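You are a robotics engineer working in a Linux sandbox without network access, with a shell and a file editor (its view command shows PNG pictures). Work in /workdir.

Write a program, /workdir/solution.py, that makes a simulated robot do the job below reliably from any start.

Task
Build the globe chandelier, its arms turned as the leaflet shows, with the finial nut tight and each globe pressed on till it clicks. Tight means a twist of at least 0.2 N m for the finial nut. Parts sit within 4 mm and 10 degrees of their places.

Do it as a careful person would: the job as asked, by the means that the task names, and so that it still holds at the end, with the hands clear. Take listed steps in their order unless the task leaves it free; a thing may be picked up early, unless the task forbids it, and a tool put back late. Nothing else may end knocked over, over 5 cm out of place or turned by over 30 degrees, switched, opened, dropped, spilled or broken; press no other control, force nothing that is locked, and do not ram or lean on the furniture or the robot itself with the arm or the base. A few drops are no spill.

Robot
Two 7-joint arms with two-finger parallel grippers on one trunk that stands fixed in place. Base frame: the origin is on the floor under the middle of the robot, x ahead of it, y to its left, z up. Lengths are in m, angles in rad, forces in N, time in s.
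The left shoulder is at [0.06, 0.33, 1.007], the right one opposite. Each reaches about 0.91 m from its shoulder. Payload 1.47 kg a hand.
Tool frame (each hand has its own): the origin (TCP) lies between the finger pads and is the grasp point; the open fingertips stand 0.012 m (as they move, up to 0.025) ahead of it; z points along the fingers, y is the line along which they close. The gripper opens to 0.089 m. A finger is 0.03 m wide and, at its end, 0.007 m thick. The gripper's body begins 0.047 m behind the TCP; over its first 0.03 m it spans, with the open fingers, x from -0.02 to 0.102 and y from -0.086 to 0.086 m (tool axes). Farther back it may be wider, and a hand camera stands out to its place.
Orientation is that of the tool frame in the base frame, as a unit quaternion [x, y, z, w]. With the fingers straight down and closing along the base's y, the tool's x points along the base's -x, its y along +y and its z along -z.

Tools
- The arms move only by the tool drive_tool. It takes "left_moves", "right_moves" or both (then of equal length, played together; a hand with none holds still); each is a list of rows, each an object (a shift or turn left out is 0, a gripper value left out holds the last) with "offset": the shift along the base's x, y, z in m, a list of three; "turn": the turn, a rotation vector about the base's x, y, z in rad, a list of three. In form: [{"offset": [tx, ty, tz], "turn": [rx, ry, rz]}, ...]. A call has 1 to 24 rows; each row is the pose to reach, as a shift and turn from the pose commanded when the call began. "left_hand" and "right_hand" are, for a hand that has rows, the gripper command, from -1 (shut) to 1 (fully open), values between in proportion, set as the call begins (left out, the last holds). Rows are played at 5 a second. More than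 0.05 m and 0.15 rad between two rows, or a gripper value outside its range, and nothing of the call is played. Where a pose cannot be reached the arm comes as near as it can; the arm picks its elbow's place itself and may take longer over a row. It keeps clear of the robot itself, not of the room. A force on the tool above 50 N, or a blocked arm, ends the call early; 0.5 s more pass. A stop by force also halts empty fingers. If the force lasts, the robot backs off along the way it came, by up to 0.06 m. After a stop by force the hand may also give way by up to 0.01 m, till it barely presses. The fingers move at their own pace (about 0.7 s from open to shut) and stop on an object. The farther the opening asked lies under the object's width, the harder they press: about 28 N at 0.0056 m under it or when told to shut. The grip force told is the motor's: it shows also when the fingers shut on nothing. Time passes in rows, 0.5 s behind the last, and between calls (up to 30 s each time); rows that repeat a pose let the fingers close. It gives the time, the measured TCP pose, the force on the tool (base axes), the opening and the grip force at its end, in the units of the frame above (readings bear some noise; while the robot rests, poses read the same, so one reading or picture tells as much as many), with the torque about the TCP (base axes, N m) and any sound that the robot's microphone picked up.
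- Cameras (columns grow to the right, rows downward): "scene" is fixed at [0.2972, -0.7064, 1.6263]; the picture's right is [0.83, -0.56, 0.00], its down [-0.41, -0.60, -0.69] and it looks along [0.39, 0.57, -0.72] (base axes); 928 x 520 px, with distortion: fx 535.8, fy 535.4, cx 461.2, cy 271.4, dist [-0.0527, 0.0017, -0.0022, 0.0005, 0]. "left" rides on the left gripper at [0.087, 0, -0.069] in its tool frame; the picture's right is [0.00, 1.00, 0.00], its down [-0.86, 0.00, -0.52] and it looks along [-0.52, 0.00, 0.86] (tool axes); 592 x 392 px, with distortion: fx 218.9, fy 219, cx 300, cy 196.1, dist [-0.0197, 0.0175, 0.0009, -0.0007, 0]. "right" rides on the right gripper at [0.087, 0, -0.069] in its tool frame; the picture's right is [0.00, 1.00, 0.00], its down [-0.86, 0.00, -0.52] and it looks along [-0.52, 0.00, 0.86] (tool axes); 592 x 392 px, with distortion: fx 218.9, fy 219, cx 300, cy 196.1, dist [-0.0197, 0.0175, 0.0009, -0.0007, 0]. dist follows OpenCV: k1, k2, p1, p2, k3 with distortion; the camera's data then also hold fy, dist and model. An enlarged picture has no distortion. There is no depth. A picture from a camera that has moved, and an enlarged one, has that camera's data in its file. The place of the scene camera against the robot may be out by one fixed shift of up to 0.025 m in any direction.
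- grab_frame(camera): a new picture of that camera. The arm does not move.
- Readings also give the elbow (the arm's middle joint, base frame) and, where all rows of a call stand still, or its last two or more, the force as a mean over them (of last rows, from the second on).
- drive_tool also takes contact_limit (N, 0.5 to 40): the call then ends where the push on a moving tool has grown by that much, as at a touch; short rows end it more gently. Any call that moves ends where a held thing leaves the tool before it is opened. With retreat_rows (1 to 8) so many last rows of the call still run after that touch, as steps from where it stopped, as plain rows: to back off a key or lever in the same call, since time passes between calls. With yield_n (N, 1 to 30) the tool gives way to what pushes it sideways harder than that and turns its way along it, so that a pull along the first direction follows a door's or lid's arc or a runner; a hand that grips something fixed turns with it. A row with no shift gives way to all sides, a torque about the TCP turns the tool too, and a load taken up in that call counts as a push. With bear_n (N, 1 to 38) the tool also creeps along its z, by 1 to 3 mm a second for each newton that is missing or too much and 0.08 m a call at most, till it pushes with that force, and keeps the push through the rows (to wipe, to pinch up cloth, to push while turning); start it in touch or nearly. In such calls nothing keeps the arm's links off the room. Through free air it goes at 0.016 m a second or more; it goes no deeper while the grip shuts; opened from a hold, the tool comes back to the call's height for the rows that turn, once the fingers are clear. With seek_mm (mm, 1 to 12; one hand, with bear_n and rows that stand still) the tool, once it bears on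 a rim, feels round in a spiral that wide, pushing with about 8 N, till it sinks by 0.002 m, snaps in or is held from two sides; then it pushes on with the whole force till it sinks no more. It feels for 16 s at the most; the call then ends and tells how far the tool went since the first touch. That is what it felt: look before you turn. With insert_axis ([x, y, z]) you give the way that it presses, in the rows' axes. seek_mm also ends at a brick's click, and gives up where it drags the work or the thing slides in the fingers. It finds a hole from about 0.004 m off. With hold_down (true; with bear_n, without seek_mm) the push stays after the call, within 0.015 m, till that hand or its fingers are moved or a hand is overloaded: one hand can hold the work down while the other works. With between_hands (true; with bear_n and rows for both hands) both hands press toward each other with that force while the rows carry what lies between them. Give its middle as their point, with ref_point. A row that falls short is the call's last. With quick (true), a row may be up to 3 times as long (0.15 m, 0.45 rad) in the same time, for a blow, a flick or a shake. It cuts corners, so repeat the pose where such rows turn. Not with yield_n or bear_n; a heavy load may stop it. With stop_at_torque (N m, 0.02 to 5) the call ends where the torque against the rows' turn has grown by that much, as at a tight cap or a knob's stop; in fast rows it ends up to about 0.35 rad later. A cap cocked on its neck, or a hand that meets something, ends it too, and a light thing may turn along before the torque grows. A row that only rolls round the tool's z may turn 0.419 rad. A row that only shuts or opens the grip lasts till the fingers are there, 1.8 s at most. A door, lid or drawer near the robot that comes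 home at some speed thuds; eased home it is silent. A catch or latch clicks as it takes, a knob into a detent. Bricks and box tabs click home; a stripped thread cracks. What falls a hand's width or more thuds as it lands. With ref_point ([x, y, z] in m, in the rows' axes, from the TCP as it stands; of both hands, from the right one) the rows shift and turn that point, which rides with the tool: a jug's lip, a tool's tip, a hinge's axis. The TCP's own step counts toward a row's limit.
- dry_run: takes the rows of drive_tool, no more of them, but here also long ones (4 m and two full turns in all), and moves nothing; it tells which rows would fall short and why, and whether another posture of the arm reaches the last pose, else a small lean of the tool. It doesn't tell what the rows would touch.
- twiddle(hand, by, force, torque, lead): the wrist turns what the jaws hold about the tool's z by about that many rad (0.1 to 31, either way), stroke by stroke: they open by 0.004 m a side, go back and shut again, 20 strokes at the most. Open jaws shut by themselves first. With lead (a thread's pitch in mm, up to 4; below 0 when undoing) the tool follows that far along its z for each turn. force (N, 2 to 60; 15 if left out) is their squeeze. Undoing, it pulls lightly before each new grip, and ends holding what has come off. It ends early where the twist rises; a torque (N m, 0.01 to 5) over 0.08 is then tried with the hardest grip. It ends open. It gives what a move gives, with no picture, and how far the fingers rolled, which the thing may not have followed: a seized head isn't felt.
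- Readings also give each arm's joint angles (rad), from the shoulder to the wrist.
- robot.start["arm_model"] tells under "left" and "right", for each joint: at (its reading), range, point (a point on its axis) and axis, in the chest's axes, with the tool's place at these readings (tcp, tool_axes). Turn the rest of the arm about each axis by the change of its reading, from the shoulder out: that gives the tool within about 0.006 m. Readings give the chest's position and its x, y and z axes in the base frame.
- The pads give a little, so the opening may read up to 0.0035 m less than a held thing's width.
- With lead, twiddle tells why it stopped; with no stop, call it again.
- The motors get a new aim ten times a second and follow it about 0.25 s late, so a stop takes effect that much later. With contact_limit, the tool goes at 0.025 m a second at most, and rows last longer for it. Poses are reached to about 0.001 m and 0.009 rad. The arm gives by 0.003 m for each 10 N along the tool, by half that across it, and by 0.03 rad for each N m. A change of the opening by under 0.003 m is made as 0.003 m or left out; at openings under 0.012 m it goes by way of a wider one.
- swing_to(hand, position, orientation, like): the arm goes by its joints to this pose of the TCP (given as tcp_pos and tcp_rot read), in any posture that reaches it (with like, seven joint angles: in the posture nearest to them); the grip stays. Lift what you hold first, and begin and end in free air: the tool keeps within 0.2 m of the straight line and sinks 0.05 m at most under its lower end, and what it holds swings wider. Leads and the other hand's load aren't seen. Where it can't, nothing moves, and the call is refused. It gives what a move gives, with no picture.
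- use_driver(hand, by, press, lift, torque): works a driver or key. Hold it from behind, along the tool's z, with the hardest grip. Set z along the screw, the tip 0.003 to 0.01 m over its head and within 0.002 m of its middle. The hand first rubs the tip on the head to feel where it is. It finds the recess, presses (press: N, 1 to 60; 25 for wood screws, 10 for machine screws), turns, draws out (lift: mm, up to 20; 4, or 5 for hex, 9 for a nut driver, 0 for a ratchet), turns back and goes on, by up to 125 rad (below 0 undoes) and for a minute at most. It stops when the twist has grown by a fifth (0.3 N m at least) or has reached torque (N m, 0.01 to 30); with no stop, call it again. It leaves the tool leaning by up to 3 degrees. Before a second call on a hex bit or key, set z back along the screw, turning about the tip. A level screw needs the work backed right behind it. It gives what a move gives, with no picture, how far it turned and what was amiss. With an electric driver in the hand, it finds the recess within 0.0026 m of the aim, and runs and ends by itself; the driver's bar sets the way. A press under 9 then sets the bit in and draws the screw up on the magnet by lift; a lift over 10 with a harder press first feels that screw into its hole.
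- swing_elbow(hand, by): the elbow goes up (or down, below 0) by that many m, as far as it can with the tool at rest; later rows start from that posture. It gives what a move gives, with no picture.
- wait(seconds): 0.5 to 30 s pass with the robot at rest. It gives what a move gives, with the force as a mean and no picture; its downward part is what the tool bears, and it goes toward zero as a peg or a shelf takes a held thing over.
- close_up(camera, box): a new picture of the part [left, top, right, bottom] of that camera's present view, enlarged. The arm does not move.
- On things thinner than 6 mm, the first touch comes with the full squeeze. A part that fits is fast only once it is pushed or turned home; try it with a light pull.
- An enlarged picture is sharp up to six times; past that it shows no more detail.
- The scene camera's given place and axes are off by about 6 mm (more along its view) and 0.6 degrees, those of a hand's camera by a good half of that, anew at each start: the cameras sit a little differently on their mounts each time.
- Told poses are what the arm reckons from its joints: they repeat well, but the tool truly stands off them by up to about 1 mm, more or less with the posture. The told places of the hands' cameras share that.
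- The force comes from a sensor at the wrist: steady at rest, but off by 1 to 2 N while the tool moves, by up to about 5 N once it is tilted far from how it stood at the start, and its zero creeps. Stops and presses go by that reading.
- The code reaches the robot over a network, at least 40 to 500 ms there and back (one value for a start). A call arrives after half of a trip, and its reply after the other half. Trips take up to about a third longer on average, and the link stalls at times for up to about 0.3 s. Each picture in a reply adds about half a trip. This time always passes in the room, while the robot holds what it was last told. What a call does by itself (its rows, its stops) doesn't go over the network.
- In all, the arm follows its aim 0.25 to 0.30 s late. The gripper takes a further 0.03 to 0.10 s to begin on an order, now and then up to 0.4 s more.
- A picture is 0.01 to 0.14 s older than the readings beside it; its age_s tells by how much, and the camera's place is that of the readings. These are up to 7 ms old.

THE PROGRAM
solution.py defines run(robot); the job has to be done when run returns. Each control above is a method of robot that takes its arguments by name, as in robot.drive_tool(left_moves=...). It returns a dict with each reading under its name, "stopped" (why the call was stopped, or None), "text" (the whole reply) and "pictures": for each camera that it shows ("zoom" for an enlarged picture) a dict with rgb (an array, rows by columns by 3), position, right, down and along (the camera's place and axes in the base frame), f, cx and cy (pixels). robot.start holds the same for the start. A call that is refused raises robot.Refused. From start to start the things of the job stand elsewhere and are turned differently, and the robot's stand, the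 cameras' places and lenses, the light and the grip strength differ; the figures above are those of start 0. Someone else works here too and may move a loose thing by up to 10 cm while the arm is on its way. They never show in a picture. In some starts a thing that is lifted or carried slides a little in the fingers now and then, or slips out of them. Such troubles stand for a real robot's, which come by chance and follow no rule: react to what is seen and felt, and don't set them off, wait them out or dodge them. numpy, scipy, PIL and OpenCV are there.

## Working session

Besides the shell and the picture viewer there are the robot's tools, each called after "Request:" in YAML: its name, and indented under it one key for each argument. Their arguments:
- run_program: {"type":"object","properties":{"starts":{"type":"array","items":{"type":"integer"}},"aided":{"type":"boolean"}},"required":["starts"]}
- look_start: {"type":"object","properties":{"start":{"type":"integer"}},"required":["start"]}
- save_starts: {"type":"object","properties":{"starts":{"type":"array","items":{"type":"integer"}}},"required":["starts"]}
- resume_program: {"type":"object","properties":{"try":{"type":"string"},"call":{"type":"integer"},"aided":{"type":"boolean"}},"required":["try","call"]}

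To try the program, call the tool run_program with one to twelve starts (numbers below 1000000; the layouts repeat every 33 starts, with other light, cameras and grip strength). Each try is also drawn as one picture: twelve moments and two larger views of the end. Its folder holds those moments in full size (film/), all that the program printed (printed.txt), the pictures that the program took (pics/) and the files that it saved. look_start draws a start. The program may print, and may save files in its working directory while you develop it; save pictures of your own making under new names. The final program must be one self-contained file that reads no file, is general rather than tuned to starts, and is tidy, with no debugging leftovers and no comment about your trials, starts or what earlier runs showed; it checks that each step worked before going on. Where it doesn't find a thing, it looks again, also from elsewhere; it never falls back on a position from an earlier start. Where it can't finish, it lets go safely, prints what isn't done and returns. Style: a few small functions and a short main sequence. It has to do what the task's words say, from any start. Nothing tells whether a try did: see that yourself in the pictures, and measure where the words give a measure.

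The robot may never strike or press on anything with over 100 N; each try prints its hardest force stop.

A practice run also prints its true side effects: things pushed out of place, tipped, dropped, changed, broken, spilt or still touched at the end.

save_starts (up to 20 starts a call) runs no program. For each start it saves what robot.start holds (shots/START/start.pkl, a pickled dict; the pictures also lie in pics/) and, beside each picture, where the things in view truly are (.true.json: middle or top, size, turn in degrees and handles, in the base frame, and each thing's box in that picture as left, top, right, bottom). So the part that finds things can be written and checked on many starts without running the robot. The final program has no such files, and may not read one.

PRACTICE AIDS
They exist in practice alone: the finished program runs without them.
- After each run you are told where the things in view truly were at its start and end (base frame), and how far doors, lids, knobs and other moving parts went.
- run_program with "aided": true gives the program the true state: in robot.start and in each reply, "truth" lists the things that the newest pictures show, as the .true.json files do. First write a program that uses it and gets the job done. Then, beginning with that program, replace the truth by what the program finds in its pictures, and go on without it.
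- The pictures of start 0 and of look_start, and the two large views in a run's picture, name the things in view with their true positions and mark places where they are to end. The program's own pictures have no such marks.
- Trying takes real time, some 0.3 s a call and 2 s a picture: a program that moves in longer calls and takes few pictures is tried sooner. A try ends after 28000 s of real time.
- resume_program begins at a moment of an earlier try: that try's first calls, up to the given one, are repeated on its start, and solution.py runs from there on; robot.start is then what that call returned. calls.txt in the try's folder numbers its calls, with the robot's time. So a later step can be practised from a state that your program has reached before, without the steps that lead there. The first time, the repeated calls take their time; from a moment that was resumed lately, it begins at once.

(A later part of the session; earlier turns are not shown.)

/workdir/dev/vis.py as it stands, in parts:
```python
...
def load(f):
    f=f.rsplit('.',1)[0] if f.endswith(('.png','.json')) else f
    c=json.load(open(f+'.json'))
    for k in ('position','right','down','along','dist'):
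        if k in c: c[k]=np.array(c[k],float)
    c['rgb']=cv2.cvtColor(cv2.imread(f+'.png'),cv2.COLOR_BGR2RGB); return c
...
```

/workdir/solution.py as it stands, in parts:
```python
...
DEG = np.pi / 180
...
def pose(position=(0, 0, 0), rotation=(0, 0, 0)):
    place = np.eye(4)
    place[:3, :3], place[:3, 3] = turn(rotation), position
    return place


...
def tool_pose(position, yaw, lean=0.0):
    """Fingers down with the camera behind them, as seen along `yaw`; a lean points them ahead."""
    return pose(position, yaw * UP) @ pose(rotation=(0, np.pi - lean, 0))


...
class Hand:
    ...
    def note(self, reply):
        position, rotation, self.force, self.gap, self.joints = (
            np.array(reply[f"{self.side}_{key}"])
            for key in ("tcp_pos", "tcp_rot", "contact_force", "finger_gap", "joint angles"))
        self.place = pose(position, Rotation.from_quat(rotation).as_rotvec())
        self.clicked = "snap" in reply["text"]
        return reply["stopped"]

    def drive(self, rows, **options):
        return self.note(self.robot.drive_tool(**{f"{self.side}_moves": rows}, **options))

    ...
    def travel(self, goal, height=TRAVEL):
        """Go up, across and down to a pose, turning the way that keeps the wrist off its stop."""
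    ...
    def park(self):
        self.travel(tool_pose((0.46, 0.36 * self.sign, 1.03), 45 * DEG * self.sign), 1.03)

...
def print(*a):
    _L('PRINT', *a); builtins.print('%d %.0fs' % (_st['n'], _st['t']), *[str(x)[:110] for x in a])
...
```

```bash
cd /workdir; grep -v "^[0-9]* [0-9]*s   " runs/010_start0/log.txt | cut -c1-200
```

```text
3 4s SPOT stem ['0.738 0.042 0']
5 4s FIT find stem [4, 5] (0.7392 0.0414 0.7403 y-0.0 r0.0 p0.0) q0.66  d [ 1.2 -0.6  0.3] truth [0.739, 0.041] z0.740 y-73 t0
7 4s FIT bring_stem stem [6, 7] (0.7387 0.0416 0.7417 y-12.6 r0.0 p0.0) q0.89  d [-0.5  0.1  1.4] truth [0.739, 0.041] z0.740 y-73 t0
12 13s FIT bring_stem stem [11, 12] (0.7381 0.0414 0.7417 y-12.7 r0.0 p0.0) q0.83  d [-0.5 -0.3  0. ] truth [0.739, 0.041] z0.740 y-73 t0
25 35s FIT bring_stem stem [24, 25] (0.5745 -0.0479 0.7405 y99.4 r0.0 p-0.0) q0.85  d [ 1.2 -4.8  0.5] truth [0.574, -0.049] z0.740 y-80 t0
39 56s CAL [29] [-0.11  0.63 -0.    0.03  0.09  0.15  0.72 -0.12 -1.5   0.12 -0.11 -0.07] q0.87
39 56s CAL [29] [ 0.05  0.8   0.    0.12 -0.09  0.26  0.16 -2.22 -0.49 -0.2  -0.02 -0.01] q0.92
55 83s CAL [45] [ 0.61 -4.06 -0.    0.06 -0.03  0.79 -2.25 -2.12 -6.2  -0.36  0.16  0.16] q0.83
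55 83s CAL [45] [ 0.45 -3.74 -0.   -0.07 -0.22 -0.08 -0.77 -2.27 -5.5  -0.42 -0.05  0.01] q0.87
60 96s SPOT long arm ['0.698 0.316 -3', '0.716 0.424 9', '0.760 0.430 6', '0.746 0.314 -3', '0.832 0.312 0', '0.818 0.438 9']
62 96s FIT find long arm [61, 62] (0.6885 0.3160 0.7409 y-1.6 r0.0 p-0.0) q0.74  d [-9.5 -0.5  0.9] truth [0.69, 0.315] z0.740 y-2 t0
67 104s FIT take long arm [66, 67] (0.6886 0.3159 0.7413 y-1.6 r0.0 p-0.0) q0.82  d [ 0.1 -0.1  0.4] truth [0.69, 0.315] z0.740 y-2 t0
73 116s PRINT trouble: the long arm is not in the fingers
76 119s SPOT long arm ['0.696 0.316 -3', '0.762 0.430 6', '0.718 0.424 6', '0.826 0.438 6', '0.736 0.248 6']
78 119s FIT find long arm [77, 78] (0.6869 0.3162 0.7408 y-2.1 r0.0 p-0.0) q0.74  d [-9.  -0.3  0.8] truth [0.688, 0.315] z0.740 y-2 t0
83 128s FIT take long arm [82, 83] (0.6869 0.3156 0.7412 y-2.2 r0.0 p-0.0) q0.81  d [ 0.  -0.6  0.4] truth [0.688, 0.315] z0.740 y-2 t0
93 149s FIT check stem [92, 93] (0.5739 -0.0475 0.7403 y99.8 r0.0 p-0.0) q0.90  d [0.  3.5 0.3] truth [0.574, -0.049] z0.740 y-80 t0
95 149s FIT check_hold long arm [94, 95] (0.5505 -0.1637 0.9461 y-80.3 r0.1 p0.3) q0.92  d [ 0.3 -1.3 -1. ] truth [0.551, -0.165] z0.943 y-80 t1
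99 159s PRINT trouble: the long arm did not go on
104 164s FIT check stem [103, 104] (0.5740 -0.0475 0.7402 y100.0 r0.0 p-0.0) q0.92  d [-0.  -0.1  0.2] truth [0.574, -0.049] z0.740 y-80 t0
106 164s FIT check_hold long arm [105, 106] (0.5474 -0.1646 0.9470 y-80.2 r-0.2 p0.4) q0.90  d [0.5 0.1 1.3] truth [0.548, -0.166] z0.944 y-80 t1
114 182s FIT stack long arm [113, 114] (0.5741 -0.0475 0.8016 y-79.9 r-0.0 p0.0) q0.68  d [0.  0.1 1.4] truth [0.574, -0.049] z0.800 y-80 t0
119 194s SPOT sleeve ['0.574 -0.448 0', '0.708 -0.396 0']
120 194s FIT find sleeve [120] (0.5769 -0.4536 0.7397 y0.0 r-0.0 p-0.0) q0.97  d [ 2.9 -5.6 -0.3] truth [0.576, -0.455] z0.740 y-101 t0
124 202s FIT take sleeve [124] (0.5772 -0.4550 0.7405 y-90.0 r0.0 p-0.0) q0.99  d [1.4 0.2 0.8] truth [0.576, -0.455] z0.740 y-101 t0
133 216s FIT check stem [132, 133] (0.5756 -0.0474 0.7395 y99.5 r0.0 p-0.0) q0.84  d [-0.1 -1.5 -0.5] truth [0.574, -0.049] z0.740 y-80 t0
134 216s FIT check_hold sleeve [134] (0.5804 -0.0779 0.9490 y-80.0 r0.1 p-0.5) q0.99  d [0.1 0.  1.4] truth [0.579, -0.079] z0.948 y-95 t0
140 228s FIT stack sleeve [140] (0.5749 -0.0476 0.8202 y-80.5 r-0.0 p0.0) q0.79  d [ 0.1 -0.7  0.7] truth [0.574, -0.048] z0.820 y-96 t0
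144 236s SPOT medium arm ['0.732 0.426 6', '0.782 0.432 6', '0.834 0.440 9', '0.704 0.246 6', '0.756 0.252 6']
146 236s FIT find medium arm [145, 146] (0.7263 0.4265 0.7413 y7.1 r0.0 p-0.0) q0.92  d [-5.6  1.1  1.3] truth [0.728, 0.425] z0.740 y7 t0
151 245s FIT take medium arm [150, 151] (0.7259 0.4262 0.7412 y7.1 r0.0 p-0.0) q0.82  d [-0.4 -0.3 -0.1] truth [0.728, 0.425] z0.740 y7 t0
160 261s FIT check stem [159, 160] (0.5735 -0.0478 0.7399 y99.8 r-0.0 p-0.0) q0.76  d [-0.1  2.1 -0.1] truth [0.574, -0.049] z0.740 y-80 t0
162 261s FIT check_hold medium arm [161, 162] (0.6750 -0.0365 0.9438 y-20.6 r0.1 p3.4) q0.90  d [-0.8  0.6 -5.7] truth [0.677, -0.038] z0.934 y-21 t4
166 271s PRINT trouble: the medium arm did not go on
171 275s FIT check stem [170, 171] (0.5733 -0.0478 0.7401 y99.6 r-0.0 p-0.0) q0.79  d [0.  0.2 0.1] truth [0.574, -0.049] z0.740 y-80 t0
173 275s FIT check_hold medium arm [172, 173] (0.6724 -0.0361 0.9437 y-20.2 r0.1 p3.6) q0.89  d [ 0.1 -0.3  1.3] truth [0.675, -0.038] z0.934 y-20 t4
177 284s PRINT trouble: the medium arm did not go on
182 288s FIT check stem [181, 182] (0.5736 -0.0478 0.7399 y99.6 r-0.0 p-0.0) q0.78  d [ 0.  -0.3 -0.1] truth [0.574, -0.049] z0.740 y-80 t0
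184 288s FIT check_hold medium arm [183, 184] (0.6737 -0.0359 0.9434 y-20.3 r0.1 p3.4) q0.89  d [ 0.2 -0.1 -0.7] truth [0.676, -0.037] z0.935 y-20 t3
191 303s FIT stack medium arm [190, 191] (0.5733 -0.0477 0.8514 y-20.2 r0.0 p-0.0) q0.79  d [-0.3 -0.1  1.5] truth [0.574, -0.049] z0.850 y-20 t0
195 311s SPOT sleeve ['0.706 -0.396 0', '0.780 -0.646 0']
196 311s FIT find sleeve [196] (0.7105 -0.3953 0.7399 y-0.0 r0.0 p-0.0) q0.96  d [ 4.5  0.7 -0.1] truth [0.71, -0.396] z0.740 y-92 t0
200 318s FIT take sleeve [200] (0.7107 -0.3959 0.7406 y-90.0 r0.0 p-0.0) q1.00  d [0.6 0.2 0.7] truth [0.71, -0.396] z0.740 y-92 t0
209 332s FIT check stem [208, 209] (0.5752 -0.0474 0.7398 y99.7 r0.0 p-0.0) q0.80  d [ 0.1 -1.6 -0.2] truth [0.574, -0.049] z0.740 y-80 t0
210 332s FIT check_hold sleeve [210] (0.5784 -0.0761 0.9472 y-80.5 r0.3 p0.4) q0.98  d [ 0.2 -0.6 -0.1] truth [0.577, -0.077] z0.946 y-82 t1
216 344s FIT stack sleeve [216] (0.5753 -0.0472 0.8697 y-80.3 r-0.0 p0.0) q0.82  d [-0.2  0.2 -0.1] truth [0.575, -0.048] z0.870 y-82 t0
220 352s SPOT short arm ['0.678 0.242 6', '0.746 0.252 6']
222 352s FIT find short arm [221, 222] (0.6713 0.2427 0.7409 y8.4 r0.0 p-0.0) q0.84  d [-6.6  1.4  0.9] truth [0.673, 0.242] z0.740 y8 t0
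227 361s FIT take short arm [226, 227] (0.6713 0.2422 0.7412 y8.5 r0.0 p-0.0) q0.88  d [-0.  -0.4  0.3] truth [0.673, 0.242] z0.740 y8 t0
236 375s FIT check stem [235, 236] (0.5741 -0.0482 0.7395 y100.2 r0.0 p-0.0) q0.72  d [-0.6  1.2 -0.5] truth [0.574, -0.049] z0.740 y-80 t0
238 375s FIT check_hold short arm [237, 238] (0.6009 0.0335 0.9476 y40.3 r0.2 p-0.4) q0.85  d [ 0.   0.7 -0.7] truth [0.602, 0.033] z0.946 y40 t0
245 387s FIT stack short arm [244, 245] (0.5737 -0.0484 0.9013 y40.4 r0.0 p-0.0) q0.94  d [-0.4  0.2  1.8] truth [0.575, -0.049] z0.900 y40 t0
249 395s SPOT finial nut ['0.756 -0.458 0']
250 395s FIT find finial nut [250] (0.7574 -0.4593 0.7404 y-0.0 r-0.0 p-0.0) q0.99  d [ 1.4 -1.3  0.4] truth [0.758, -0.461] z0.740 y-103 t0
255 407s FIT take finial nut [255] (0.7591 -0.4623 0.7406 y169.5 r-0.0 p-0.0) q0.98  d [-2.2  2.6  0.2] truth [0.758, -0.461] z0.740 y-103 t0
268 432s SPOT finial nut ['0.716 -0.450 0']
269 432s FIT find finial nut [269] (0.7179 -0.4526 0.7400 y-0.0 r0.0 p0.0) q0.98  d [ 1.9 -2.6  0. ] truth [0.718, -0.454] z0.740 y-104 t0
273 440s FIT take finial nut [273] (0.7187 -0.4534 0.7404 y-90.0 r0.0 p0.0) q0.99  d [0.8 0.8 0.4] truth [0.718, -0.454] z0.740 y-104 t0
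278 450s PRINT trouble: the right hand was stopped: stopped in row 5 (right hand): the held thing left the tool; the commanded pose is now the measured one
282 456s SPOT finial nut ['0.680 -0.430 0']
283 456s FIT find finial nut [283] (0.6822 -0.4328 0.7394 y0.0 r0.0 p0.0) q0.96  d [ 2.2 -2.8 -0.6] truth [0.683, -0.434] z0.740 y-94 t0
287 464s FIT take finial nut [287] (0.6828 -0.4338 0.7401 y-90.0 r0.0 p0.0) q0.98  d [1.  0.6 0.7] truth [0.683, -0.434] z0.740 y-94 t0
296 478s FIT check stem [295, 296] (0.5755 -0.0472 0.7392 y100.0 r0.0 p0.0) q0.70  d [ 0.8 -1.6 -0.8] truth [0.574, -0.049] z0.740 y-80 t0
297 478s FIT check_hold finial nut [297] (0.5796 -0.0784 0.9472 y-79.9 r-0.3 p0.0) q0.96  d [0.4 0.1 0.3] truth [0.579, -0.08] z0.947 y-87 t0
301 486s PRINT trouble: the finial nut did not go on
306 489s FIT check stem [305, 306] (0.5752 -0.0472 0.7393 y99.7 r0.0 p0.0) q0.76  d [ 0.   0.3 -0.7] truth [0.574, -0.049] z0.740 y-80 t0
307 489s FIT check_hold finial nut [307] (0.5812 -0.0768 0.9476 y-79.7 r-0.1 p0.0) q0.95  d [ 0.2  0.5 -0.1] truth [0.581, -0.078] z0.947 y-89 t0
311 497s PRINT trouble: the finial nut did not go on
316 500s FIT check stem [315, 316] (0.5753 -0.0471 0.7393 y99.6 r0.0 p0.0) q0.71  d [ 0.1 -0.1 -0.7] truth [0.574, -0.049] z0.740 y-80 t0
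317 500s FIT check_hold finial nut [317] (0.5795 -0.0775 0.9466 y-80.3 r0.0 p0.0) q0.95  d [ 0.2 -0.6 -0.5] truth [0.579, -0.079] z0.946 y-91 t0
326 707s FIT stack finial nut [326] (0.5750 -0.0479 0.9181 y-80.4 r-0.0 p-0.0) q0.71  d [ 0.7 -0.4 -1.2] truth [0.574, -0.049] z0.920 y-114 t0
330 716s SPOT globe ['0.660 -0.248 0', '0.658 -0.336 0', '0.570 -0.336 0', '0.746 -0.248 0', '0.572 -0.248 0', '0.744 -0.336 0']
331 716s FIT find globe [331] (0.6504 -0.2496 0.7554 y0.0 r0.0 p-0.0) q1.00  d [-9.6 -1.6 15.4] truth [0.654, -0.25] z0.750 y-90 t0
336 727s FIT take globe [336] (0.6557 -0.2512 0.7533 y150.0 r0.0 p-0.0) q1.00  d [-5.4 -1.3 -2.1] truth [0.654, -0.25] z0.750 y-90 t0
343 742s REFUSED swing_to it found no way there; nothing moved
343 742s PRINT trouble: the right hand can't get there: it found no way there; nothing moved
345 744s REFUSED swing_to it found no way there; nothing moved
345 744s PRINT trouble: the right hand can't get there: it found no way there; nothing moved
347 745s REFUSED swing_to it found no way there; nothing moved
347 745s PRINT trouble: the right hand can't get there: it found no way there; nothing moved
349 747s REFUSED swing_to it found no way there; nothing moved
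349 747s PRINT trouble: the right hand can't get there: it found no way there; nothing moved
351 748s REFUSED swing_to it found no way there; nothing moved
351 748s PRINT trouble: the right hand can't get there: it found no way there; nothing moved
353 750s REFUSED swing_to it found no way there; nothing moved
353 750s PRINT trouble: the right hand can't get there: it found no way there; nothing moved
353 750s PRINT Not done: the right hand can't get there: it found no way there; nothing moved
```

View /workdir/runs/010_start0/film.png

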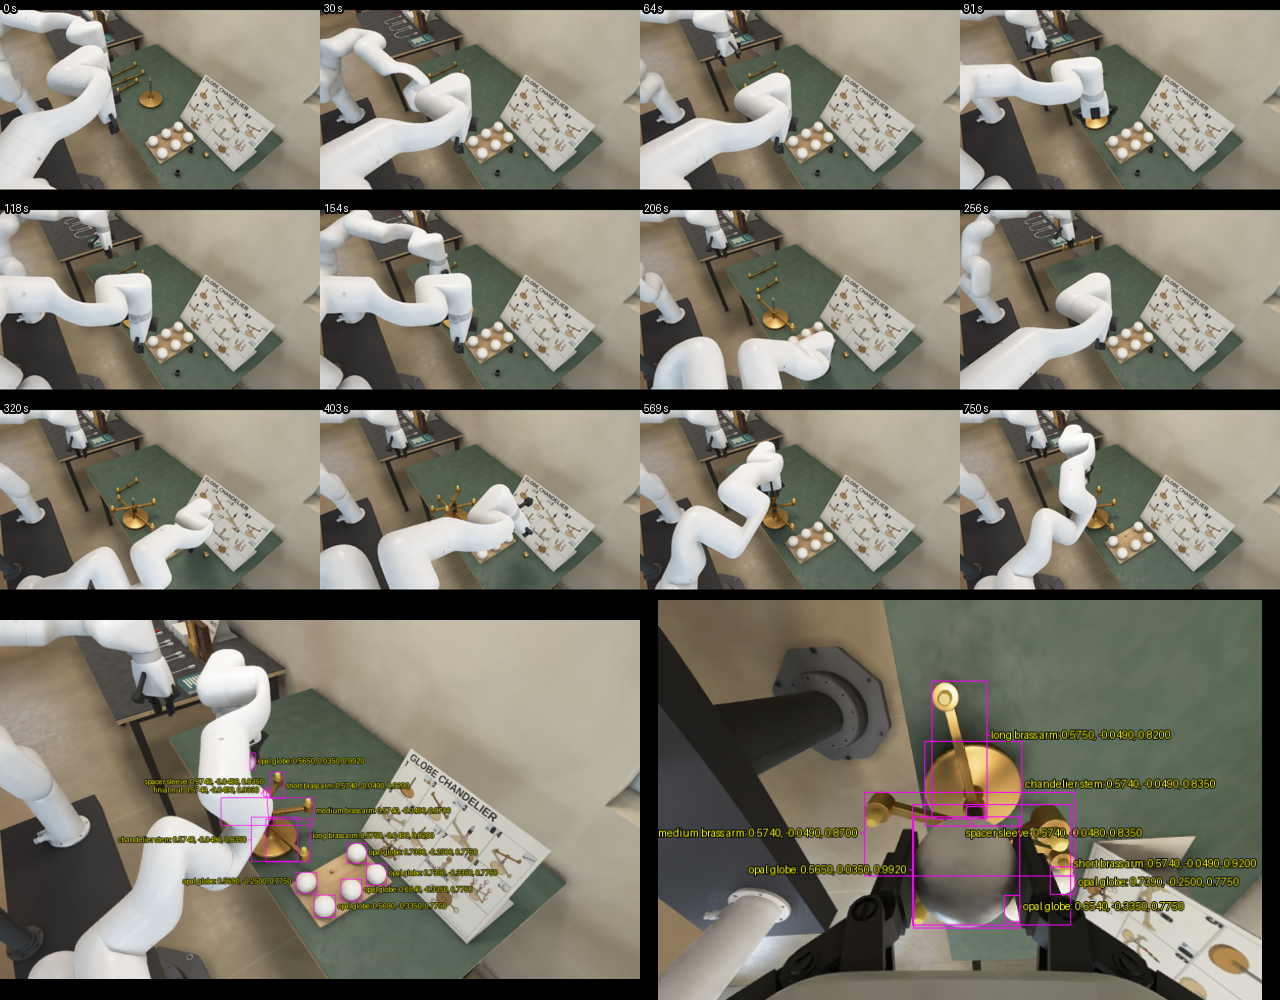

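```bash
cd /workdir && cat > dev/lg.sh <<'EOF'
#!/bin/bash
# lg.sh run from to [width]
d=$(ls -d /workdir/runs/$1* | tail -1)
awk -v a=$2 -v b=$3 '$1>=a && $1<=b' $d/log.txt | sed -e 's/stopped in row \([0-9]*\) ([a-z]* hand): /r\1 /; s/the force on the tool changed by as much as was asked.*/touch/; s/out of reach, approached as far as the arm can/OOR/; s/, /,/g; s/  */ /g' | cut -c1-${4:-230}
EOF
chmod +x dev/lg.sh; dev/lg.sh 010 13 23; echo; dev/lg.sh 010 68 73; echo;  dev/lg.sh 010 84 112; echo; dev/lg.sh 010 152 189 | grep -v FIT
```

```text
13 16s l bring_stem [0.6943 0.0281 0.8887] y18 l50.2 F [1.9,-1.1,0.0] T [0.06,0.19,0.18] g 0.0499 q7 -1.29 
14 20s l bring_stem [0.7382 0.0412 0.8505] y17 l49.6 F [1.9,-1.2,-0.3] T [0.11,0.16,0.22] g 0.0499 q7 -1.32 
15 21s l grip<bring_stem [0.7383 0.041 0.8504] y17 l49.4 F [1.0,-1.1,0.5] T [0.1,0.23,0.26] g 0.014 q7 -1.33 
16 22s l shift<bring_stem [0.7383 0.041 0.8504] y17 l49.4 F [1.5,-1.4,-1.1] T [0.12,0.16,0.36] g 0.014 q7 -1.33 
17 24s l shift<bring_stem [0.7384 0.041 0.8504] y17 l49.2 F [3.6,-2.8,-6.3] T [-0.05,0.19,0.17] g 0.014 q7 -1.34 
18 25s l shift<bring_stem [0.7384 0.041 0.8504] y17 l49.1 F [1.6,-2.1,-10.4] T [0.01,0.15,0.13] g 0.014 q7 -1.34 
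19 30s l bring_stem [ 0.5828 -0.0424 0.8523] y11 l49.9 F [3.3,-0.9,-13.4] T [0.02,0.2,0.15] g 0.014 q7 -1.07 
20 31s l bring_stem [ 0.5701 -0.0491 0.8534] y10 l50.4 F [2.9,-0.4,-13.0] T [0.04,0.36,0.13] g 0.014 q7 -1.05 
21 32s l shift<bring_stem [ 0.5714 -0.0485 0.8507] y10 l50.5 F [4.2,0.3,-9.2] T [0.05,0.21,0.14] g 0.014 q7 -1.04 
22 34s l grip<release [ 0.5697 -0.05 0.8506] y10 l50.6 F [1.8,-1.1,-0.5] T [0.11,0.13,0.17] g 0.0495 q7 -1.03 
23 35s l bring_stem [ 0.5085 -0.0603 0.9012] y10 l50.5 F [1.8,-1.0,-0.4] T [0.08,0.13,0.14] g 0.0495 q7 -1.08 

68 107s l take<pick_up [0.6093 0.318 0.819 ] y-1 l0.0 F [-0.3,-0.8,0.7] T [0.12,-0.03,0.01] g 0.0359 q7 -2.98 
69 110s l take<pick_up [0.6079 0.3179 0.769 ] y-2 l0.1 F [-0.5,-0.7,0.7] T [0.1,-0.08,0.01] g 0.0359 q7 -2.96 
70 111s l grip<take [0.608 0.3182 0.7691] y-2 l0.0 F [-0.3,-0.5,0.9] T [0.11,-0.05,0.03] g 0.0121 q7 -2.96 
71 113s l take<pick_up [0.6079 0.3181 0.8399] y-2 l0.0 F [-0.1,-0.7,0.6] T [0.09,-0.01,0.0] g 0.0 q7 -3.00 STOP r6 the held thing left the tool; the commanded pose is now the measured one 
72 114s l grip<release [0.6079 0.3181 0.8404] y-2 l0.0 F [-0.2,-0.3,0.2] T [0.05,-0.05,0.0] g 0.0359 q7 -3.00 
73 116s l take<pick_up [0.6084 0.3176 0.8484] y-2 l0.0 F [-0.3,-0.1,0.5] T [0.02,-0.04,0.0] g 0.0359 q7 -3.00 
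73 116s PRINT trouble: the long arm is not in the fingers

84 130s l take<pick_up [0.6076 0.3195 0.8191] y-2 l0.3 F [-0.1,-0.8,0.6] T [0.12,-0.01,0.0] g 0.0359 q7 -2.99 
85 133s l take<pick_up [0.6066 0.3182 0.7683] y-2 l0.3 F [-0.3,-0.2,0.7] T [0.04,-0.04,0.0] g 0.0359 q7 -2.95 
86 135s l grip<take [0.6067 0.3184 0.7684] y-2 l0.2 F [-0.4,-0.5,0.6] T [0.1,-0.14,0.05] g 0.0121 q7 -2.95 
87 137s l take<pick_up [0.6063 0.3181 0.8484] y-2 l0.1 F [-0.3,-0.5,-2.0] T [0.08,0.14,0.0] g 0.0121 q7 -3.01 
88 139s l travel<look_past_load [0.6059 0.3181 1.0011] y-2 l0.0 F [0.1,-0.6,-1.5] T [0.11,0.18,0.0] g 0.0121 q7 -3.07 
89 144s l travel<look_past_load [0.565 0.0725 0.9984] y170 l0.2 F [0.2,-0.7,-1.9] T [0.08,-0.15,-0.01] g 0.0121 q7 0.37 
90 148s l travel<look_past_load [ 0.5385 -0.0837 0.9992] y-81 l0.3 F [0.1,-0.5,-1.4] T [0.25,0.07,0.0] g 0.0121 q7 2.48 
91 149s l travel<look_past_load [ 0.5377 -0.0842 0.9746] y-80 l0.2 F [-0.4,-1.0,-0.8] T [0.31,-0.04,-0.01] g 0.0121 q7 2.49 
93 149s FIT check stem [92,93] (0.5739 -0.0475 0.7403 y99.8 r0.0 p-0.0) q0.90 d [0. 3.5 0.3] truth [0.574,-0.049] z0.740 y-80 t0
95 149s FIT check_hold long arm [94,95] (0.5505 -0.1637 0.9461 y-80.3 r0.1 p0.3) q0.92 d [ 0.3 -1.3 -1. ] truth [0.551,-0.165] z0.943 y-80 t1
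96 154s l lower<stack [0.5611 0.0325 0.963 ] y-80 l0.2 F [0.1,-0.7,-2.0] T [0.3,0.07,0.0] g 0.0121 q7 2.29 
97 155s l lower<stack [0.5614 0.0323 0.9629] y-80 l0.5 F [0.3,-0.6,-2.0] T [0.28,0.07,0.0] g 0.0121 q7 2.29 
98 158s l lower<stack [0.5611 0.0328 0.9186] y-80 l0.5 F [-1.0,-0.5,-1.5] T [0.27,-0.02,-0.05] g 0.0121 q7 2.29 STOP r13 touch
99 159s l stack [0.5614 0.0315 0.9642] y-80 l0.5 F [0.0,-0.9,-1.6] T [0.31,0.02,-0.01] g 0.0121 q7 2.29 
99 159s PRINT trouble: the long arm did not go on
100 161s l travel<look_past_load [0.5611 0.0312 0.9991] y-80 l0.4 F [-0.2,-0.5,-2.1] T [0.24,0.0,-0.01] g 0.0121 q7 2.29 
101 162s l travel<look_past_load [ 0.5352 -0.0837 1.0004] y-80 l0.2 F [0.0,-0.2,-1.7] T [0.22,0.03,-0.01] g 0.0121 q7 2.49 
102 164s l travel<look_past_load [ 0.5343 -0.0847 0.9744] y-80 l0.2 F [-0.6,-1.0,-1.8] T [0.34,-0.06,-0.01] g 0.0121 q7 2.49 
104 164s FIT check stem [103,104] (0.5740 -0.0475 0.7402 y100.0 r0.0 p-0.0) q0.92 d [-0. -0.1 0.2] truth [0.574,-0.049] z0.740 y-80 t0
106 164s FIT check_hold long arm [105,106] (0.5474 -0.1646 0.9470 y-80.2 r-0.2 p0.4) q0.90 d [0.5 0.1 1.3] truth [0.548,-0.166] z0.944 y-80 t1
107 168s l lower<stack [0.5607 0.0315 0.9625] y-80 l0.3 F [-0.5,-0.8,-1.9] T [0.28,-0.05,0.0] g 0.0121 q7 2.30 
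108 169s l lower<stack [0.5605 0.0334 0.9619] y-79 l0.7 F [0.1,-0.7,-1.8] T [0.29,0.05,-0.01] g 0.0121 q7 2.30 
109 175s l lower<stack [0.5606 0.0325 0.8762] y-80 l0.4 F [-1.5,1.6,-0.6] T [0.19,0.07,-0.12] g 0.0121 q7 2.29 
110 178s l lower<stack [0.5604 0.0324 0.8284] y-80 l0.2 F [-0.3,2.1,-0.8] T [0.3,0.02,0.01] g 0.0121 q7 2.30 STOP r13 touch
111 180s l grip<release [0.5605 0.031 0.8289] y-80 l0.2 F [0.1,-0.2,0.8] T [0.04,0.01,-0.01] g 0.0355 q7 2.30 
112 182s l stack [0.5601 0.0314 0.9992] y-80 l0.2 F [0.4,-0.6,0.1] T [0.09,0.04,0.0] g 0.0355 q7 2.29 

152 248s l take<pick_up [0.6666 0.4184 0.8191] y7 l0.3 F [-0.5,-0.9,0.5] T [0.13,-0.07,0.0] g 0.0355 q7 -3.00 
153 251s l take<pick_up [0.6664 0.4191 0.7678] y7 l0.4 F [-0.7,-1.2,0.6] T [0.18,-0.09,0.0] g 0.0355 q7 -2.99 
154 252s l grip<take [0.6665 0.4192 0.7681] y7 l0.4 F [-1.4,-0.9,1.3] T [0.14,-0.01,-0.01] g 0.0121 q7 -2.99 
155 254s l take<pick_up [0.6661 0.4179 0.8483] y7 l0.5 F [-0.5,-0.4,-1.4] T [0.05,0.03,-0.01] g 0.0121 q7 -3.02 
156 256s l travel<look_past_load [0.6655 0.4182 0.9989] y7 l0.6 F [-0.4,-1.0,-1.7] T [0.13,0.07,0.0] g 0.0121 q7 -3.06 
157 260s l travel<look_past_load [ 0.6204 -0.0155 1.0003] y-21 l0.3 F [-0.3,-0.9,-1.3] T [0.17,0.08,-0.01] g 0.0121 q7 -2.79 
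158 261s l travel<look_past_load [ 0.6193 -0.016 0.9758] y-21 l0.3 F [-0.4,-1.2,-1.1] T [0.22,0.06,0.0] g 0.0121 q7 -2.77 
163 266s l lower<stack [ 0.5161 -0.027 0.9613] y-20 l3.3 F [-0.2,-0.6,-1.7] T [0.14,0.09,-0.01] g 0.0121 q7 -2.64 
164 267s l lower<stack [ 0.5161 -0.0271 0.9636] y-20 l3.4 F [-0.1,-0.5,-1.4] T [0.12,0.12,-0.01] g 0.0121 q7 -2.64 
165 270s l lower<stack [ 0.5158 -0.0267 0.9296] y-20 l3.9 F [-0.2,-0.3,-1.5] T [0.14,0.11,0.02] g 0.0121 q7 -2.62 STOP r11 touch
166 271s l stack [ 0.5162 -0.0273 0.9628] y-20 l3.4 F [-0.1,-1.0,-1.3] T [0.17,0.11,-0.01] g 0.0121 q7 -2.63 
166 271s PRINT trouble: the medium arm did not go on
167 272s l travel<look_past_load [ 0.5161 -0.0273 0.9997] y-20 l3.4 F [0.0,0.0,-1.2] T [0.04,0.12,-0.01] g 0.0121 q7 -2.65 
168 274s l travel<look_past_load [ 0.6172 -0.0167 1.0004] y-20 l0.4 F [-0.5,-1.0,-1.2] T [0.17,0.04,-0.01] g 0.0121 q7 -2.78 
169 275s l travel<look_past_load [ 0.6167 -0.0157 0.9749] y-20 l0.2 F [-0.5,-0.8,-1.4] T [0.16,0.05,-0.01] g 0.0121 q7 -2.76 
174 279s l lower<stack [ 0.5167 -0.0262 0.9628] y-21 l3.6 F [-0.3,-0.3,-1.3] T [0.1,0.08,0.0] g 0.0121 q7 -2.64 
175 280s l lower<stack [ 0.5164 -0.0274 0.9621] y-20 l3.2 F [-0.4,-0.3,-1.2] T [0.1,0.07,0.0] g 0.0121 q7 -2.63 
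176 282s l lower<stack [ 0.516 -0.0264 0.9441] y-20 l3.6 F [-0.1,-0.7,-1.3] T [0.15,0.1,-0.01] g 0.0121 q7 -2.62 STOP r7 touch
177 284s l stack [ 0.516 -0.0272 0.9627] y-21 l3.2 F [-0.5,-0.8,-1.2] T [0.15,0.05,0.0] g 0.0121 q7 -2.64 
177 284s PRINT trouble: the medium arm did not go on
178 285s l travel<look_past_load [ 0.5156 -0.027 0.9993] y-21 l3.2 F [-0.2,-0.7,-1.3] T [0.15,0.1,-0.01] g 0.0121 q7 -2.66 
179 287s l travel<look_past_load [ 0.6166 -0.0165 0.9999] y-20 l0.2 F [-0.6,-1.5,-0.9] T [0.24,0.02,-0.02] g 0.0121 q7 -2.77 
180 288s l travel<look_past_load [ 0.6177 -0.0152 0.9748] y-20 l0.3 F [-0.4,-0.7,-1.4] T [0.15,0.04,-0.02] g 0.0121 q7 -2.76 
185 292s l lower<stack [ 0.5165 -0.0269 0.9623] y-21 l3.4 F [-0.3,-0.7,-1.3] T [0.14,0.1,-0.01] g 0.0121 q7 -2.64 
186 293s l lower<stack [ 0.5159 -0.0266 0.9633] y-20 l3.7 F [-0.8,-0.7,-1.7] T [0.15,0.04,-0.01] g 0.0121 q7 -2.62 
187 299s l lower<stack [ 0.5156 -0.0264 0.8786] y-20 l3.6 F [-0.2,-0.6,-0.9] T [0.15,0.08,-0.01] g 0.0121 q7 -2.57 STOP r22 touch
188 301s l grip<release [ 0.5157 -0.0264 0.8787] y-21 l3.6 F [-0.2,-0.8,0.6] T [0.14,-0.03,-0.01] g 0.0355 q7 -2.58 
189 303s l stack [ 0.5159 -0.0268 0.9991] y-21 l3.6 F [0.0,-0.6,0.4] T [0.1,0.0,-0.02] g 0.0355 q7 -2.65 
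```

```bash
cd /workdir && dev/lg.sh 010 274 279;  dev/lg.sh 010 298 344 330| grep -v FIT; echo; dev/lg.sh 010 135 137;  dev/lg.sh 010 211 213; dev/lg.sh 010 239 242
```

```text
274 442s r take<pick_up [ 0.7188 -0.4531 0.8188] y-90 l0.2 F [-0.1,0.6,0.2] T [-0.1,0.0,0.0] g 0.0499 q7 -1.36 
275 445s r take<pick_up [ 0.719 -0.4532 0.7699] y-90 l0.2 F [0.1,1.0,0.2] T [-0.16,0.03,0.0] g 0.0499 q7 -1.34 
276 446s r grip<take [ 0.719 -0.4532 0.7699] y-90 l0.2 F [0.1,0.9,0.1] T [-0.14,0.01,-0.01] g 0.0269 q7 -1.34 
277 449s r take<pick_up [ 0.7186 -0.4531 0.8492] y-90 l0.2 F [-0.2,0.3,-1.3] T [-0.06,-0.01,0.0] g 0.0269 q7 -1.37 
278 450s r travel<look_past_load [ 0.7132 -0.4532 0.9793] y-90 l0.1 F [-0.1,0.7,0.1] T [-0.13,0.0,0.01] g 0.0 q7 -1.44 STOP r5 the held thing left the tool; the commanded pose is now the measured one {'heard': 'thud'}
278 450s PRINT trouble: the right hand was stopped: r5 the held thing left the tool; the commanded pose is now the measured one
279 452s r grip<release [ 0.7134 -0.4529 0.9796] y-90 l0.2 F [-0.1,0.8,-0.2] T [-0.13,0.0,0.01] g 0.0495 q7 -1.44 
298 482s r lower<stack [ 0.5758 -0.0468 0.9629] y-80 l0.2 F [0.1,0.9,-0.8] T [-0.14,0.04,0.0] g 0.0269 q7 -0.79 
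299 483s r lower<stack [ 0.5747 -0.0461 0.9641] y-80 l0.2 F [0.1,0.8,-0.9] T [-0.12,0.04,0.0] g 0.0269 q7 -0.79 
300 484s r lower<stack [ 0.5748 -0.0466 0.9572] y-80 l0.4 F [-0.3,0.9,-0.1] T [-0.1,-0.02,0.04] g 0.0269 q7 -0.79 STOP r4 touch
301 486s r stack [ 0.5757 -0.047 0.9644] y-80 l0.6 F [-0.1,1.1,-0.1] T [-0.16,0.03,0.0] g 0.0265 q7 -0.79 
301 486s PRINT trouble: the finial nut did not go on
302 487s r travel<look_past_load [ 0.5749 -0.0457 0.9987] y-80 l0.5 F [0.0,1.2,-1.4] T [-0.18,0.01,0.02] g 0.0265 q7 -0.81 
303 488s r travel<look_past_load [ 0.5804 -0.0779 0.9998] y-81 l0.5 F [-0.3,1.1,-0.9] T [-0.17,-0.02,0.0] g 0.0265 q7 -0.85 
304 489s r travel<look_past_load [ 0.5804 -0.0761 0.9769] y-80 l0.3 F [-0.2,0.8,-0.8] T [-0.14,0.0,0.01] g 0.0265 q7 -0.84 
308 493s r lower<stack [ 0.576 -0.0474 0.9633] y-81 l0.3 F [0.0,0.7,-0.9] T [-0.14,-0.01,0.01] g 0.0265 q7 -0.78 
309 494s r lower<stack [ 0.574 -0.0457 0.9638] y-81 l0.3 F [-0.2,0.9,-1.0] T [-0.14,-0.01,-0.01] g 0.0265 q7 -0.78 
310 496s r lower<stack [ 0.5744 -0.0463 0.9572] y-81 l0.4 F [0.0,0.7,0.3] T [-0.14,-0.07,0.03] g 0.0265 q7 -0.77 STOP r4 touch
311 497s r stack [ 0.5739 -0.0449 0.9655] y-81 l0.7 F [-0.5,0.9,0.6] T [-0.13,-0.02,0.0] g 0.0265 q7 -0.77 
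311 497s PRINT trouble: the finial nut did not go on
312 498s r travel<look_past_load [ 0.5734 -0.0455 0.9992] y-81 l0.4 F [-0.3,0.9,-0.9] T [-0.12,-0.02,0.0] g 0.0265 q7 -0.80 
313 499s r travel<look_past_load [ 0.5809 -0.0776 0.9991] y-81 l0.4 F [0.3,0.5,-1.1] T [-0.09,0.05,0.0] g 0.0265 q7 -0.84 
314 500s r travel<look_past_load [ 0.5793 -0.0765 0.9764] y-81 l0.3 F [-0.3,0.9,-1.0] T [-0.14,-0.04,0.02] g 0.0265 q7 -0.82 
318 504s r lower<stack [ 0.5752 -0.0457 0.9636] y-81 l0.3 F [-0.8,1.0,-0.7] T [-0.13,-0.09,0.02] g 0.0265 q7 -0.78 
319 505s r lower<stack [ 0.5751 -0.0459 0.9638] y-81 l0.1 F [-0.7,0.7,-1.1] T [-0.12,-0.08,0.02] g 0.0265 q7 -0.78 
320 506s r lower<stack [ 0.5745 -0.0463 0.9574] y-81 l0.2 F [-0.7,0.6,-0.1] T [-0.13,0.06,0.02] g 0.0265 q7 -0.77 STOP r5 touch
321 569s r tighten<stack [ 0.5755 -0.0491 0.954 ] y68 l0.5 F [-0.2,0.6,0.1] T [-0.1,-0.02,0.0] g 0.041 q7 2.79 {'fingers rolled': 19.373,'strokes': 7}
322 629s r tighten<stack [ 0.575 -0.0495 0.953 ] y69 l1.1 F [0.1,0.8,-0.1] T [-0.13,0.04,0.02] g 0.041 q7 2.79 {'fingers rolled': 15.708,'strokes': 6}
323 704s r tighten<stack [ 0.5743 -0.0491 0.9529] y156 l1.6 F [-0.2,0.7,-0.2] T [-0.1,-0.02,0.02] g 0.0406 q7 1.36 STOP the twist at the wrist rose to the torque asked for {'fingers rolled': 13.509,'strokes': 7}
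324 705s r grip<release [ 0.5743 -0.0492 0.9529] y156 l1.6 F [-0.2,0.6,-0.2] T [-0.1,-0.02,0.02] g 0.0503 q7 1.36 
325 707s r stack [ 0.5737 -0.0491 1.0001] y156 l1.7 F [-0.5,1.1,-0.1] T [-0.16,-0.06,0.02] g 0.0503 q7 1.34 
327 708s r travel<park [ 0.5743 -0.0496 1.0301] y156 l1.6 F [0.0,0.5,-0.6] T [-0.09,0.01,0.02] g 0.0503 q7 1.32 
328 714s r travel<park [ 0.4596 -0.3597 1.0298] y-45 l0.2 F [-0.1,1.3,-0.1] T [-0.17,0.0,0.02] g 0.0503 q7 -1.52 
329 716s r travel<find [ 0.61 -0.3297 1.0304] y-15 l9.8 F [-0.6,1.0,0.0] T [-0.15,-0.1,-0.01] g 0.0503 q7 -2.15 
330 716s SPOT globe ['0.660 -0.248 0','0.658 -0.336 0','0.570 -0.336 0','0.746 -0.248 0','0.572 -0.248 0','0.744 -0.336 0']
332 718s r grip<release [ 0.6102 -0.3301 1.0305] y-15 l9.9 F [-0.3,0.9,-0.2] T [-0.15,-0.05,-0.02] g 0.0663 q7 -2.14 
333 724s r travel<take [ 0.6297 -0.254 1.0039] y180 l1.4 F [-0.5,1.1,-0.1] T [-0.16,-0.06,0.01] g 0.0663 q7 0.73 
334 725s r travel<take [ 0.634 -0.2397 0.9996] y150 l0.3 F [0.2,0.6,-0.1] T [-0.09,0.04,0.01] g 0.0663 q7 1.24 
335 727s r travel<take [ 0.6325 -0.2391 0.8656] y150 l0.3 F [-0.1,1.5,0.1] T [-0.2,0.01,0.02] g 0.0663 q7 1.32 
337 729s r take<pick_up [ 0.6561 -0.2511 0.8337] y150 l0.4 F [-0.1,0.7,0.3] T [-0.11,-0.01,0.02] g 0.0663 q7 1.28 
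338 732s r take<pick_up [ 0.6549 -0.2513 0.7825] y150 l0.2 F [-0.4,1.0,-0.3] T [-0.15,-0.05,0.01] g 0.0663 q7 1.29 
339 734s r grip<take [ 0.6547 -0.2517 0.7826] y150 l0.2 F [-0.4,1.0,-0.3] T [-0.16,-0.04,0.01] g 0.053 q7 1.29 
340 736s r take<pick_up [ 0.6552 -0.2511 0.863 ] y150 l0.2 F [0.0,1.0,-0.6] T [-0.15,0.02,0.01] g 0.053 q7 1.26 
341 738s r travel<look_past_load [ 0.655 -0.2519 1.0001] y150 l0.2 F [-0.3,0.9,-0.8] T [-0.12,-0.03,0.0] g 0.053 q7 1.18 
342 742s r travel<look_past_load [0.568 0.0316 0.9997] y-96 l0.6 F [0.0,0.7,-0.4] T [-0.11,0.01,0.0] g 0.053 q7 -0.38 {'right hand OOR': 'row 16 (row 16: joint 1 at its end (1 is at the shoulder); short by 0.022 m and 0.14 rad)'}
343 742s REFUSED swing_to it found no way there; nothing moved
343 742s PRINT trouble: the right hand can't get there: it found no way there; nothing moved
344 744s r travel<look_past_load [0.568 0.0326 0.9997] y-95 l0.5 F [0.1,1.0,-0.4] T [-0.15,0.02,0.02] g 0.053 q7 -0.39 {'right hand OOR': 'row 1 (row 1: joint 1 at its end (1 is at the shoulder); short by 0.013 m and 0.087 rad)'}

135 219s r lower<stack [ 0.575 -0.0476 0.9675] y-81 l0.7 F [-0.3,0.4,0.5] T [-0.03,-0.01,-0.01] g 0.023 q7 -0.90 
136 220s r lower<stack [ 0.5749 -0.047 0.9673] y-80 l0.3 F [0.0,0.1,0.0] T [-0.01,0.01,0.0] g 0.023 q7 -0.91 
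137 226s r lower<stack [ 0.5749 -0.0479 0.8851] y-81 l0.6 F [0.3,0.2,-0.3] T [-0.02,0.07,-0.01] g 0.023 q7 -0.85 
211 336s r lower<stack [ 0.5755 -0.0489 0.9697] y-80 l0.4 F [0.6,0.4,0.0] T [-0.08,0.09,0.01] g 0.0242 q7 -0.87 
212 337s r lower<stack [ 0.5748 -0.0472 0.9707] y-80 l0.4 F [0.1,0.6,0.0] T [-0.08,0.03,0.01] g 0.0242 q7 -0.87 
213 341s r lower<stack [ 0.5753 -0.0474 0.9059] y-80 l0.1 F [0.1,0.4,0.8] T [-0.07,0.03,0.0] g 0.0242 q7 -0.83 STOP r17 touch
239 380s l lower<stack [ 0.5427 -0.0754 0.9615] y40 l0.2 F [-0.1,-0.3,-1.2] T [0.01,0.04,-0.03] g 0.0121 q7 -1.60 
240 381s l lower<stack [ 0.5422 -0.0758 0.9619] y40 l0.1 F [-0.1,-0.8,-0.6] T [0.08,0.04,-0.02] g 0.0121 q7 -1.60 
241 384s l lower<stack [ 0.5424 -0.076 0.928 ] y40 l0.5 F [-1.1,-1.3,1.0] T [0.07,0.01,-0.01] g 0.0121 q7 -1.58 STOP r10 touch
242 385s l grip<release [ 0.5428 -0.0755 0.9281] y40 l0.6 F [-0.5,-0.4,0.8] T [0.08,-0.07,-0.02] g 0.0355 q7 -1.58 
```

```bash
cd /workdir && python -c "
import pickle
for s in range(20):
    d=pickle.load(open(f'shots/{s}/start.pkl','rb')); print(s,d['left_joint angles'],d['right_joint angles'],d['right_tcp_pos'])
"; cat > dev/e6.py <<'EOF'
def run(robot):
    np.set_printoptions(precision=2, suppress=True, linewidth=250)
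    f=open('log.txt','w')
    def P(*a): print(*a,file=f,flush=True)
    L,R=Hand(robot,'left'),Hand(robot,'right')
    R.park(); P('park',R.joints)
    def sw(h,goal,like):
        try:
            h.note(robot.swing_to(hand=h.side,position=list(goal[:3,3]),orientation=list(Rotation.from_matrix(goal[:3,:3]).as_quat()),like=like)); P('swung',h.joints,h.place[:3,3])
        except robot.Refused as e: P('refused',e)
    sw(R,R.place,[-0.3,0.3,0.3,1.9,0,1.4,-2.3])
    R.travel(tool_pose((.55,.10,.99),-80*DEG)); P('far left',R.joints,R.place[:3,3]*1000)
    R.travel(tool_pose((.57,-.05,1.0),-80*DEG)); P('stem',R.joints)
    for h in (R,L):
        if h is L: R.park(); P('park',R.joints); L.travel(tool_pose((.56,.03,1.0),280*DEG)); P(L.joints)
        c=h.place.copy()
        def step(d,n=1,tag='',**k):
            nonlocal c
            d=np.array(d)/1000
            h.drive([{'offset':list(d*(i+1)/n)} for i in range(n)],**k); c=pose(d)@c
            P(tag,d*1000,'err',(h.place-c)[:3,3]*1000,np.degrees(Rotation.from_matrix(h.place[:3,:3]@c[:3,:3].T).as_rotvec()))
        for d in [(30,0,0),(-30,0,0),(0,0,0),(30,0,0),(-30,0,0),(0,30,0),(0,-30,0),(0,-30,0),(0,30,0)]: step(d,2,'big')
        for rep in range(2):
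            step((0,0,20),2,'up')
            for k in range(4): step((0,0,-5),2,'down')
        step((0,0,20),2,'up'); step((0,0,-20),10,'down cl',contact_limit=5)
        for k in range(6): step((0.3,0,0),1,'small')
        for k in range(4): step((-0.3,0,0),1,'small')
        for k in range(3): step((0,0,0),4,'still')
    for p in [(.63,0,1.015),(.68,-.09,.97),(.46,-.01,.97),(.6,-.2,.9)]:
        L.park(); R.travel(tool_pose(p,-90*DEG),1.015); P(p,R.joints,R.place[:3,3]*1000)
EOF
cat src/[abc]*.py dev/e6.py > solution.py
```

```text
0 [0.098, 0.079, 0.407, 1.829, -0.033, 1.239, -2.628] [1.285, -0.777, -0.693, 2.117, -0.461, 1.658, -2.436] [0.3776, -0.2676, 1.0977]
1 [0.688, -0.208, -0.234, 2.169, -0.052, 1.173, -2.663] [-1.543, -0.459, 1.304, 1.915, 0.45, 1.377, 2.78] [0.5173, -0.3301, 1.0313]
2 [0.712, -0.124, -0.202, 2.04, -0.026, 1.223, -2.621] [2.047, -0.778, -1.569, 1.691, -0.784, 1.485, -2.58] [0.5873, -0.3101, 0.9949]
3 [0.789, -0.152, -0.29, 2.08, -0.045, 1.206, -2.623] [-0.11, -0.351, -0.67, 1.957, -0.216, 1.466, 2.414] [0.3006, -0.6505, 1.089]
4 [0.703, -0.185, -0.222, 2.044, -0.044, 1.279, -2.646] [1.309, -0.737, -0.712, 2.107, -0.454, 1.63, -2.429] [0.3854, -0.2561, 1.0935]
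5 [1.086, -0.187, -0.55, 1.946, -0.099, 1.354, -2.576] [-0.056, -0.36, -0.691, 1.957, -0.227, 1.47, 2.45] [0.3088, -0.6439, 1.0891]
6 [0.702, -0.194, -0.227, 2.068, -0.045, 1.265, -2.649] [1.278, -0.787, -0.705, 2.183, -0.485, 1.607, -2.426] [0.3781, -0.2667, 1.0761]
7 [1.063, -0.389, -0.386, 2.063, -0.145, 1.443, -2.419] [-0.239, -0.319, -0.553, 2.084, -0.171, 1.335, 2.412] [0.3146, -0.6393, 1.0467]
8 [0.696, -0.227, -0.232, 1.976, -0.052, 1.386, -2.662] [1.19, -0.63, -0.908, 2.241, -0.496, 1.349, -2.635] [0.4339, -0.3077, 1.0078]
9 [0.714, -0.15, -0.211, 1.974, -0.033, 1.316, -2.628] [1.299, -0.443, -1.0, 2.178, -0.391, 1.239, -2.662] [0.4646, -0.2691, 0.9932]
10 [1.063, -0.387, -0.384, 2.058, -0.143, 1.447, -2.419] [1.51, -0.895, -0.86, 2.122, -0.637, 1.676, -2.339] [0.4049, -0.2761, 1.0683]
11 [0.714, -0.136, -0.206, 2.005, -0.03, 1.271, -2.623] [-0.33, -0.304, -0.476, 2.039, -0.14, 1.377, 2.382] [0.3133, -0.6406, 1.0633]
12 [1.066, -0.407, -0.393, 2.089, -0.154, 1.431, -2.417] [-0.344, -0.305, -0.475, 2.066, -0.141, 1.351, 2.374] [0.31, -0.6424, 1.0535]
13 [0.691, -0.185, -0.229, 2.168, -0.045, 1.154, -2.656] [-0.398, -0.269, -0.435, 2.234, -0.126, 1.157, 2.374] [0.3163, -0.6376, 0.9872]
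14 [0.878, -0.283, -0.206, 2.009, -0.059, 1.408, -2.457] [1.204, -0.311, -0.953, 2.032, -0.262, 1.304, -2.796] [0.4857, -0.2766, 1.0296]
15 [1.059, -0.358, -0.375, 2.058, -0.131, 1.421, -2.417] [1.34, -0.67, -0.756, 2.124, -0.44, 1.543, -2.424] [0.3986, -0.2346, 1.0743]
16 [0.686, -0.211, -0.237, 2.187, -0.054, 1.159, -2.667] [1.326, -0.703, -0.726, 2.096, -0.445, 1.606, -2.429] [0.3915, -0.2466, 1.0911]
17 [0.468, -0.096, 0.038, 2.08, 0.005, 1.157, -2.637] [-0.881, -0.265, -0.04, 2.124, -0.012, 1.283, 2.225] [0.3002, -0.6505, 1.0334]
18 [0.737, -0.241, -0.07, 1.932, -0.017, 1.45, -2.471] [-0.845, -0.264, -0.037, 2.128, -0.01, 1.278, 2.264] [0.3126, -0.6408, 1.0319]
19 [0.757, -0.293, -0.112, 2.009, -0.033, 1.424, -2.487] [-0.396, -0.298, -0.435, 2.049, -0.126, 1.367, 2.353] [0.3079, -0.6446, 1.0602]
```

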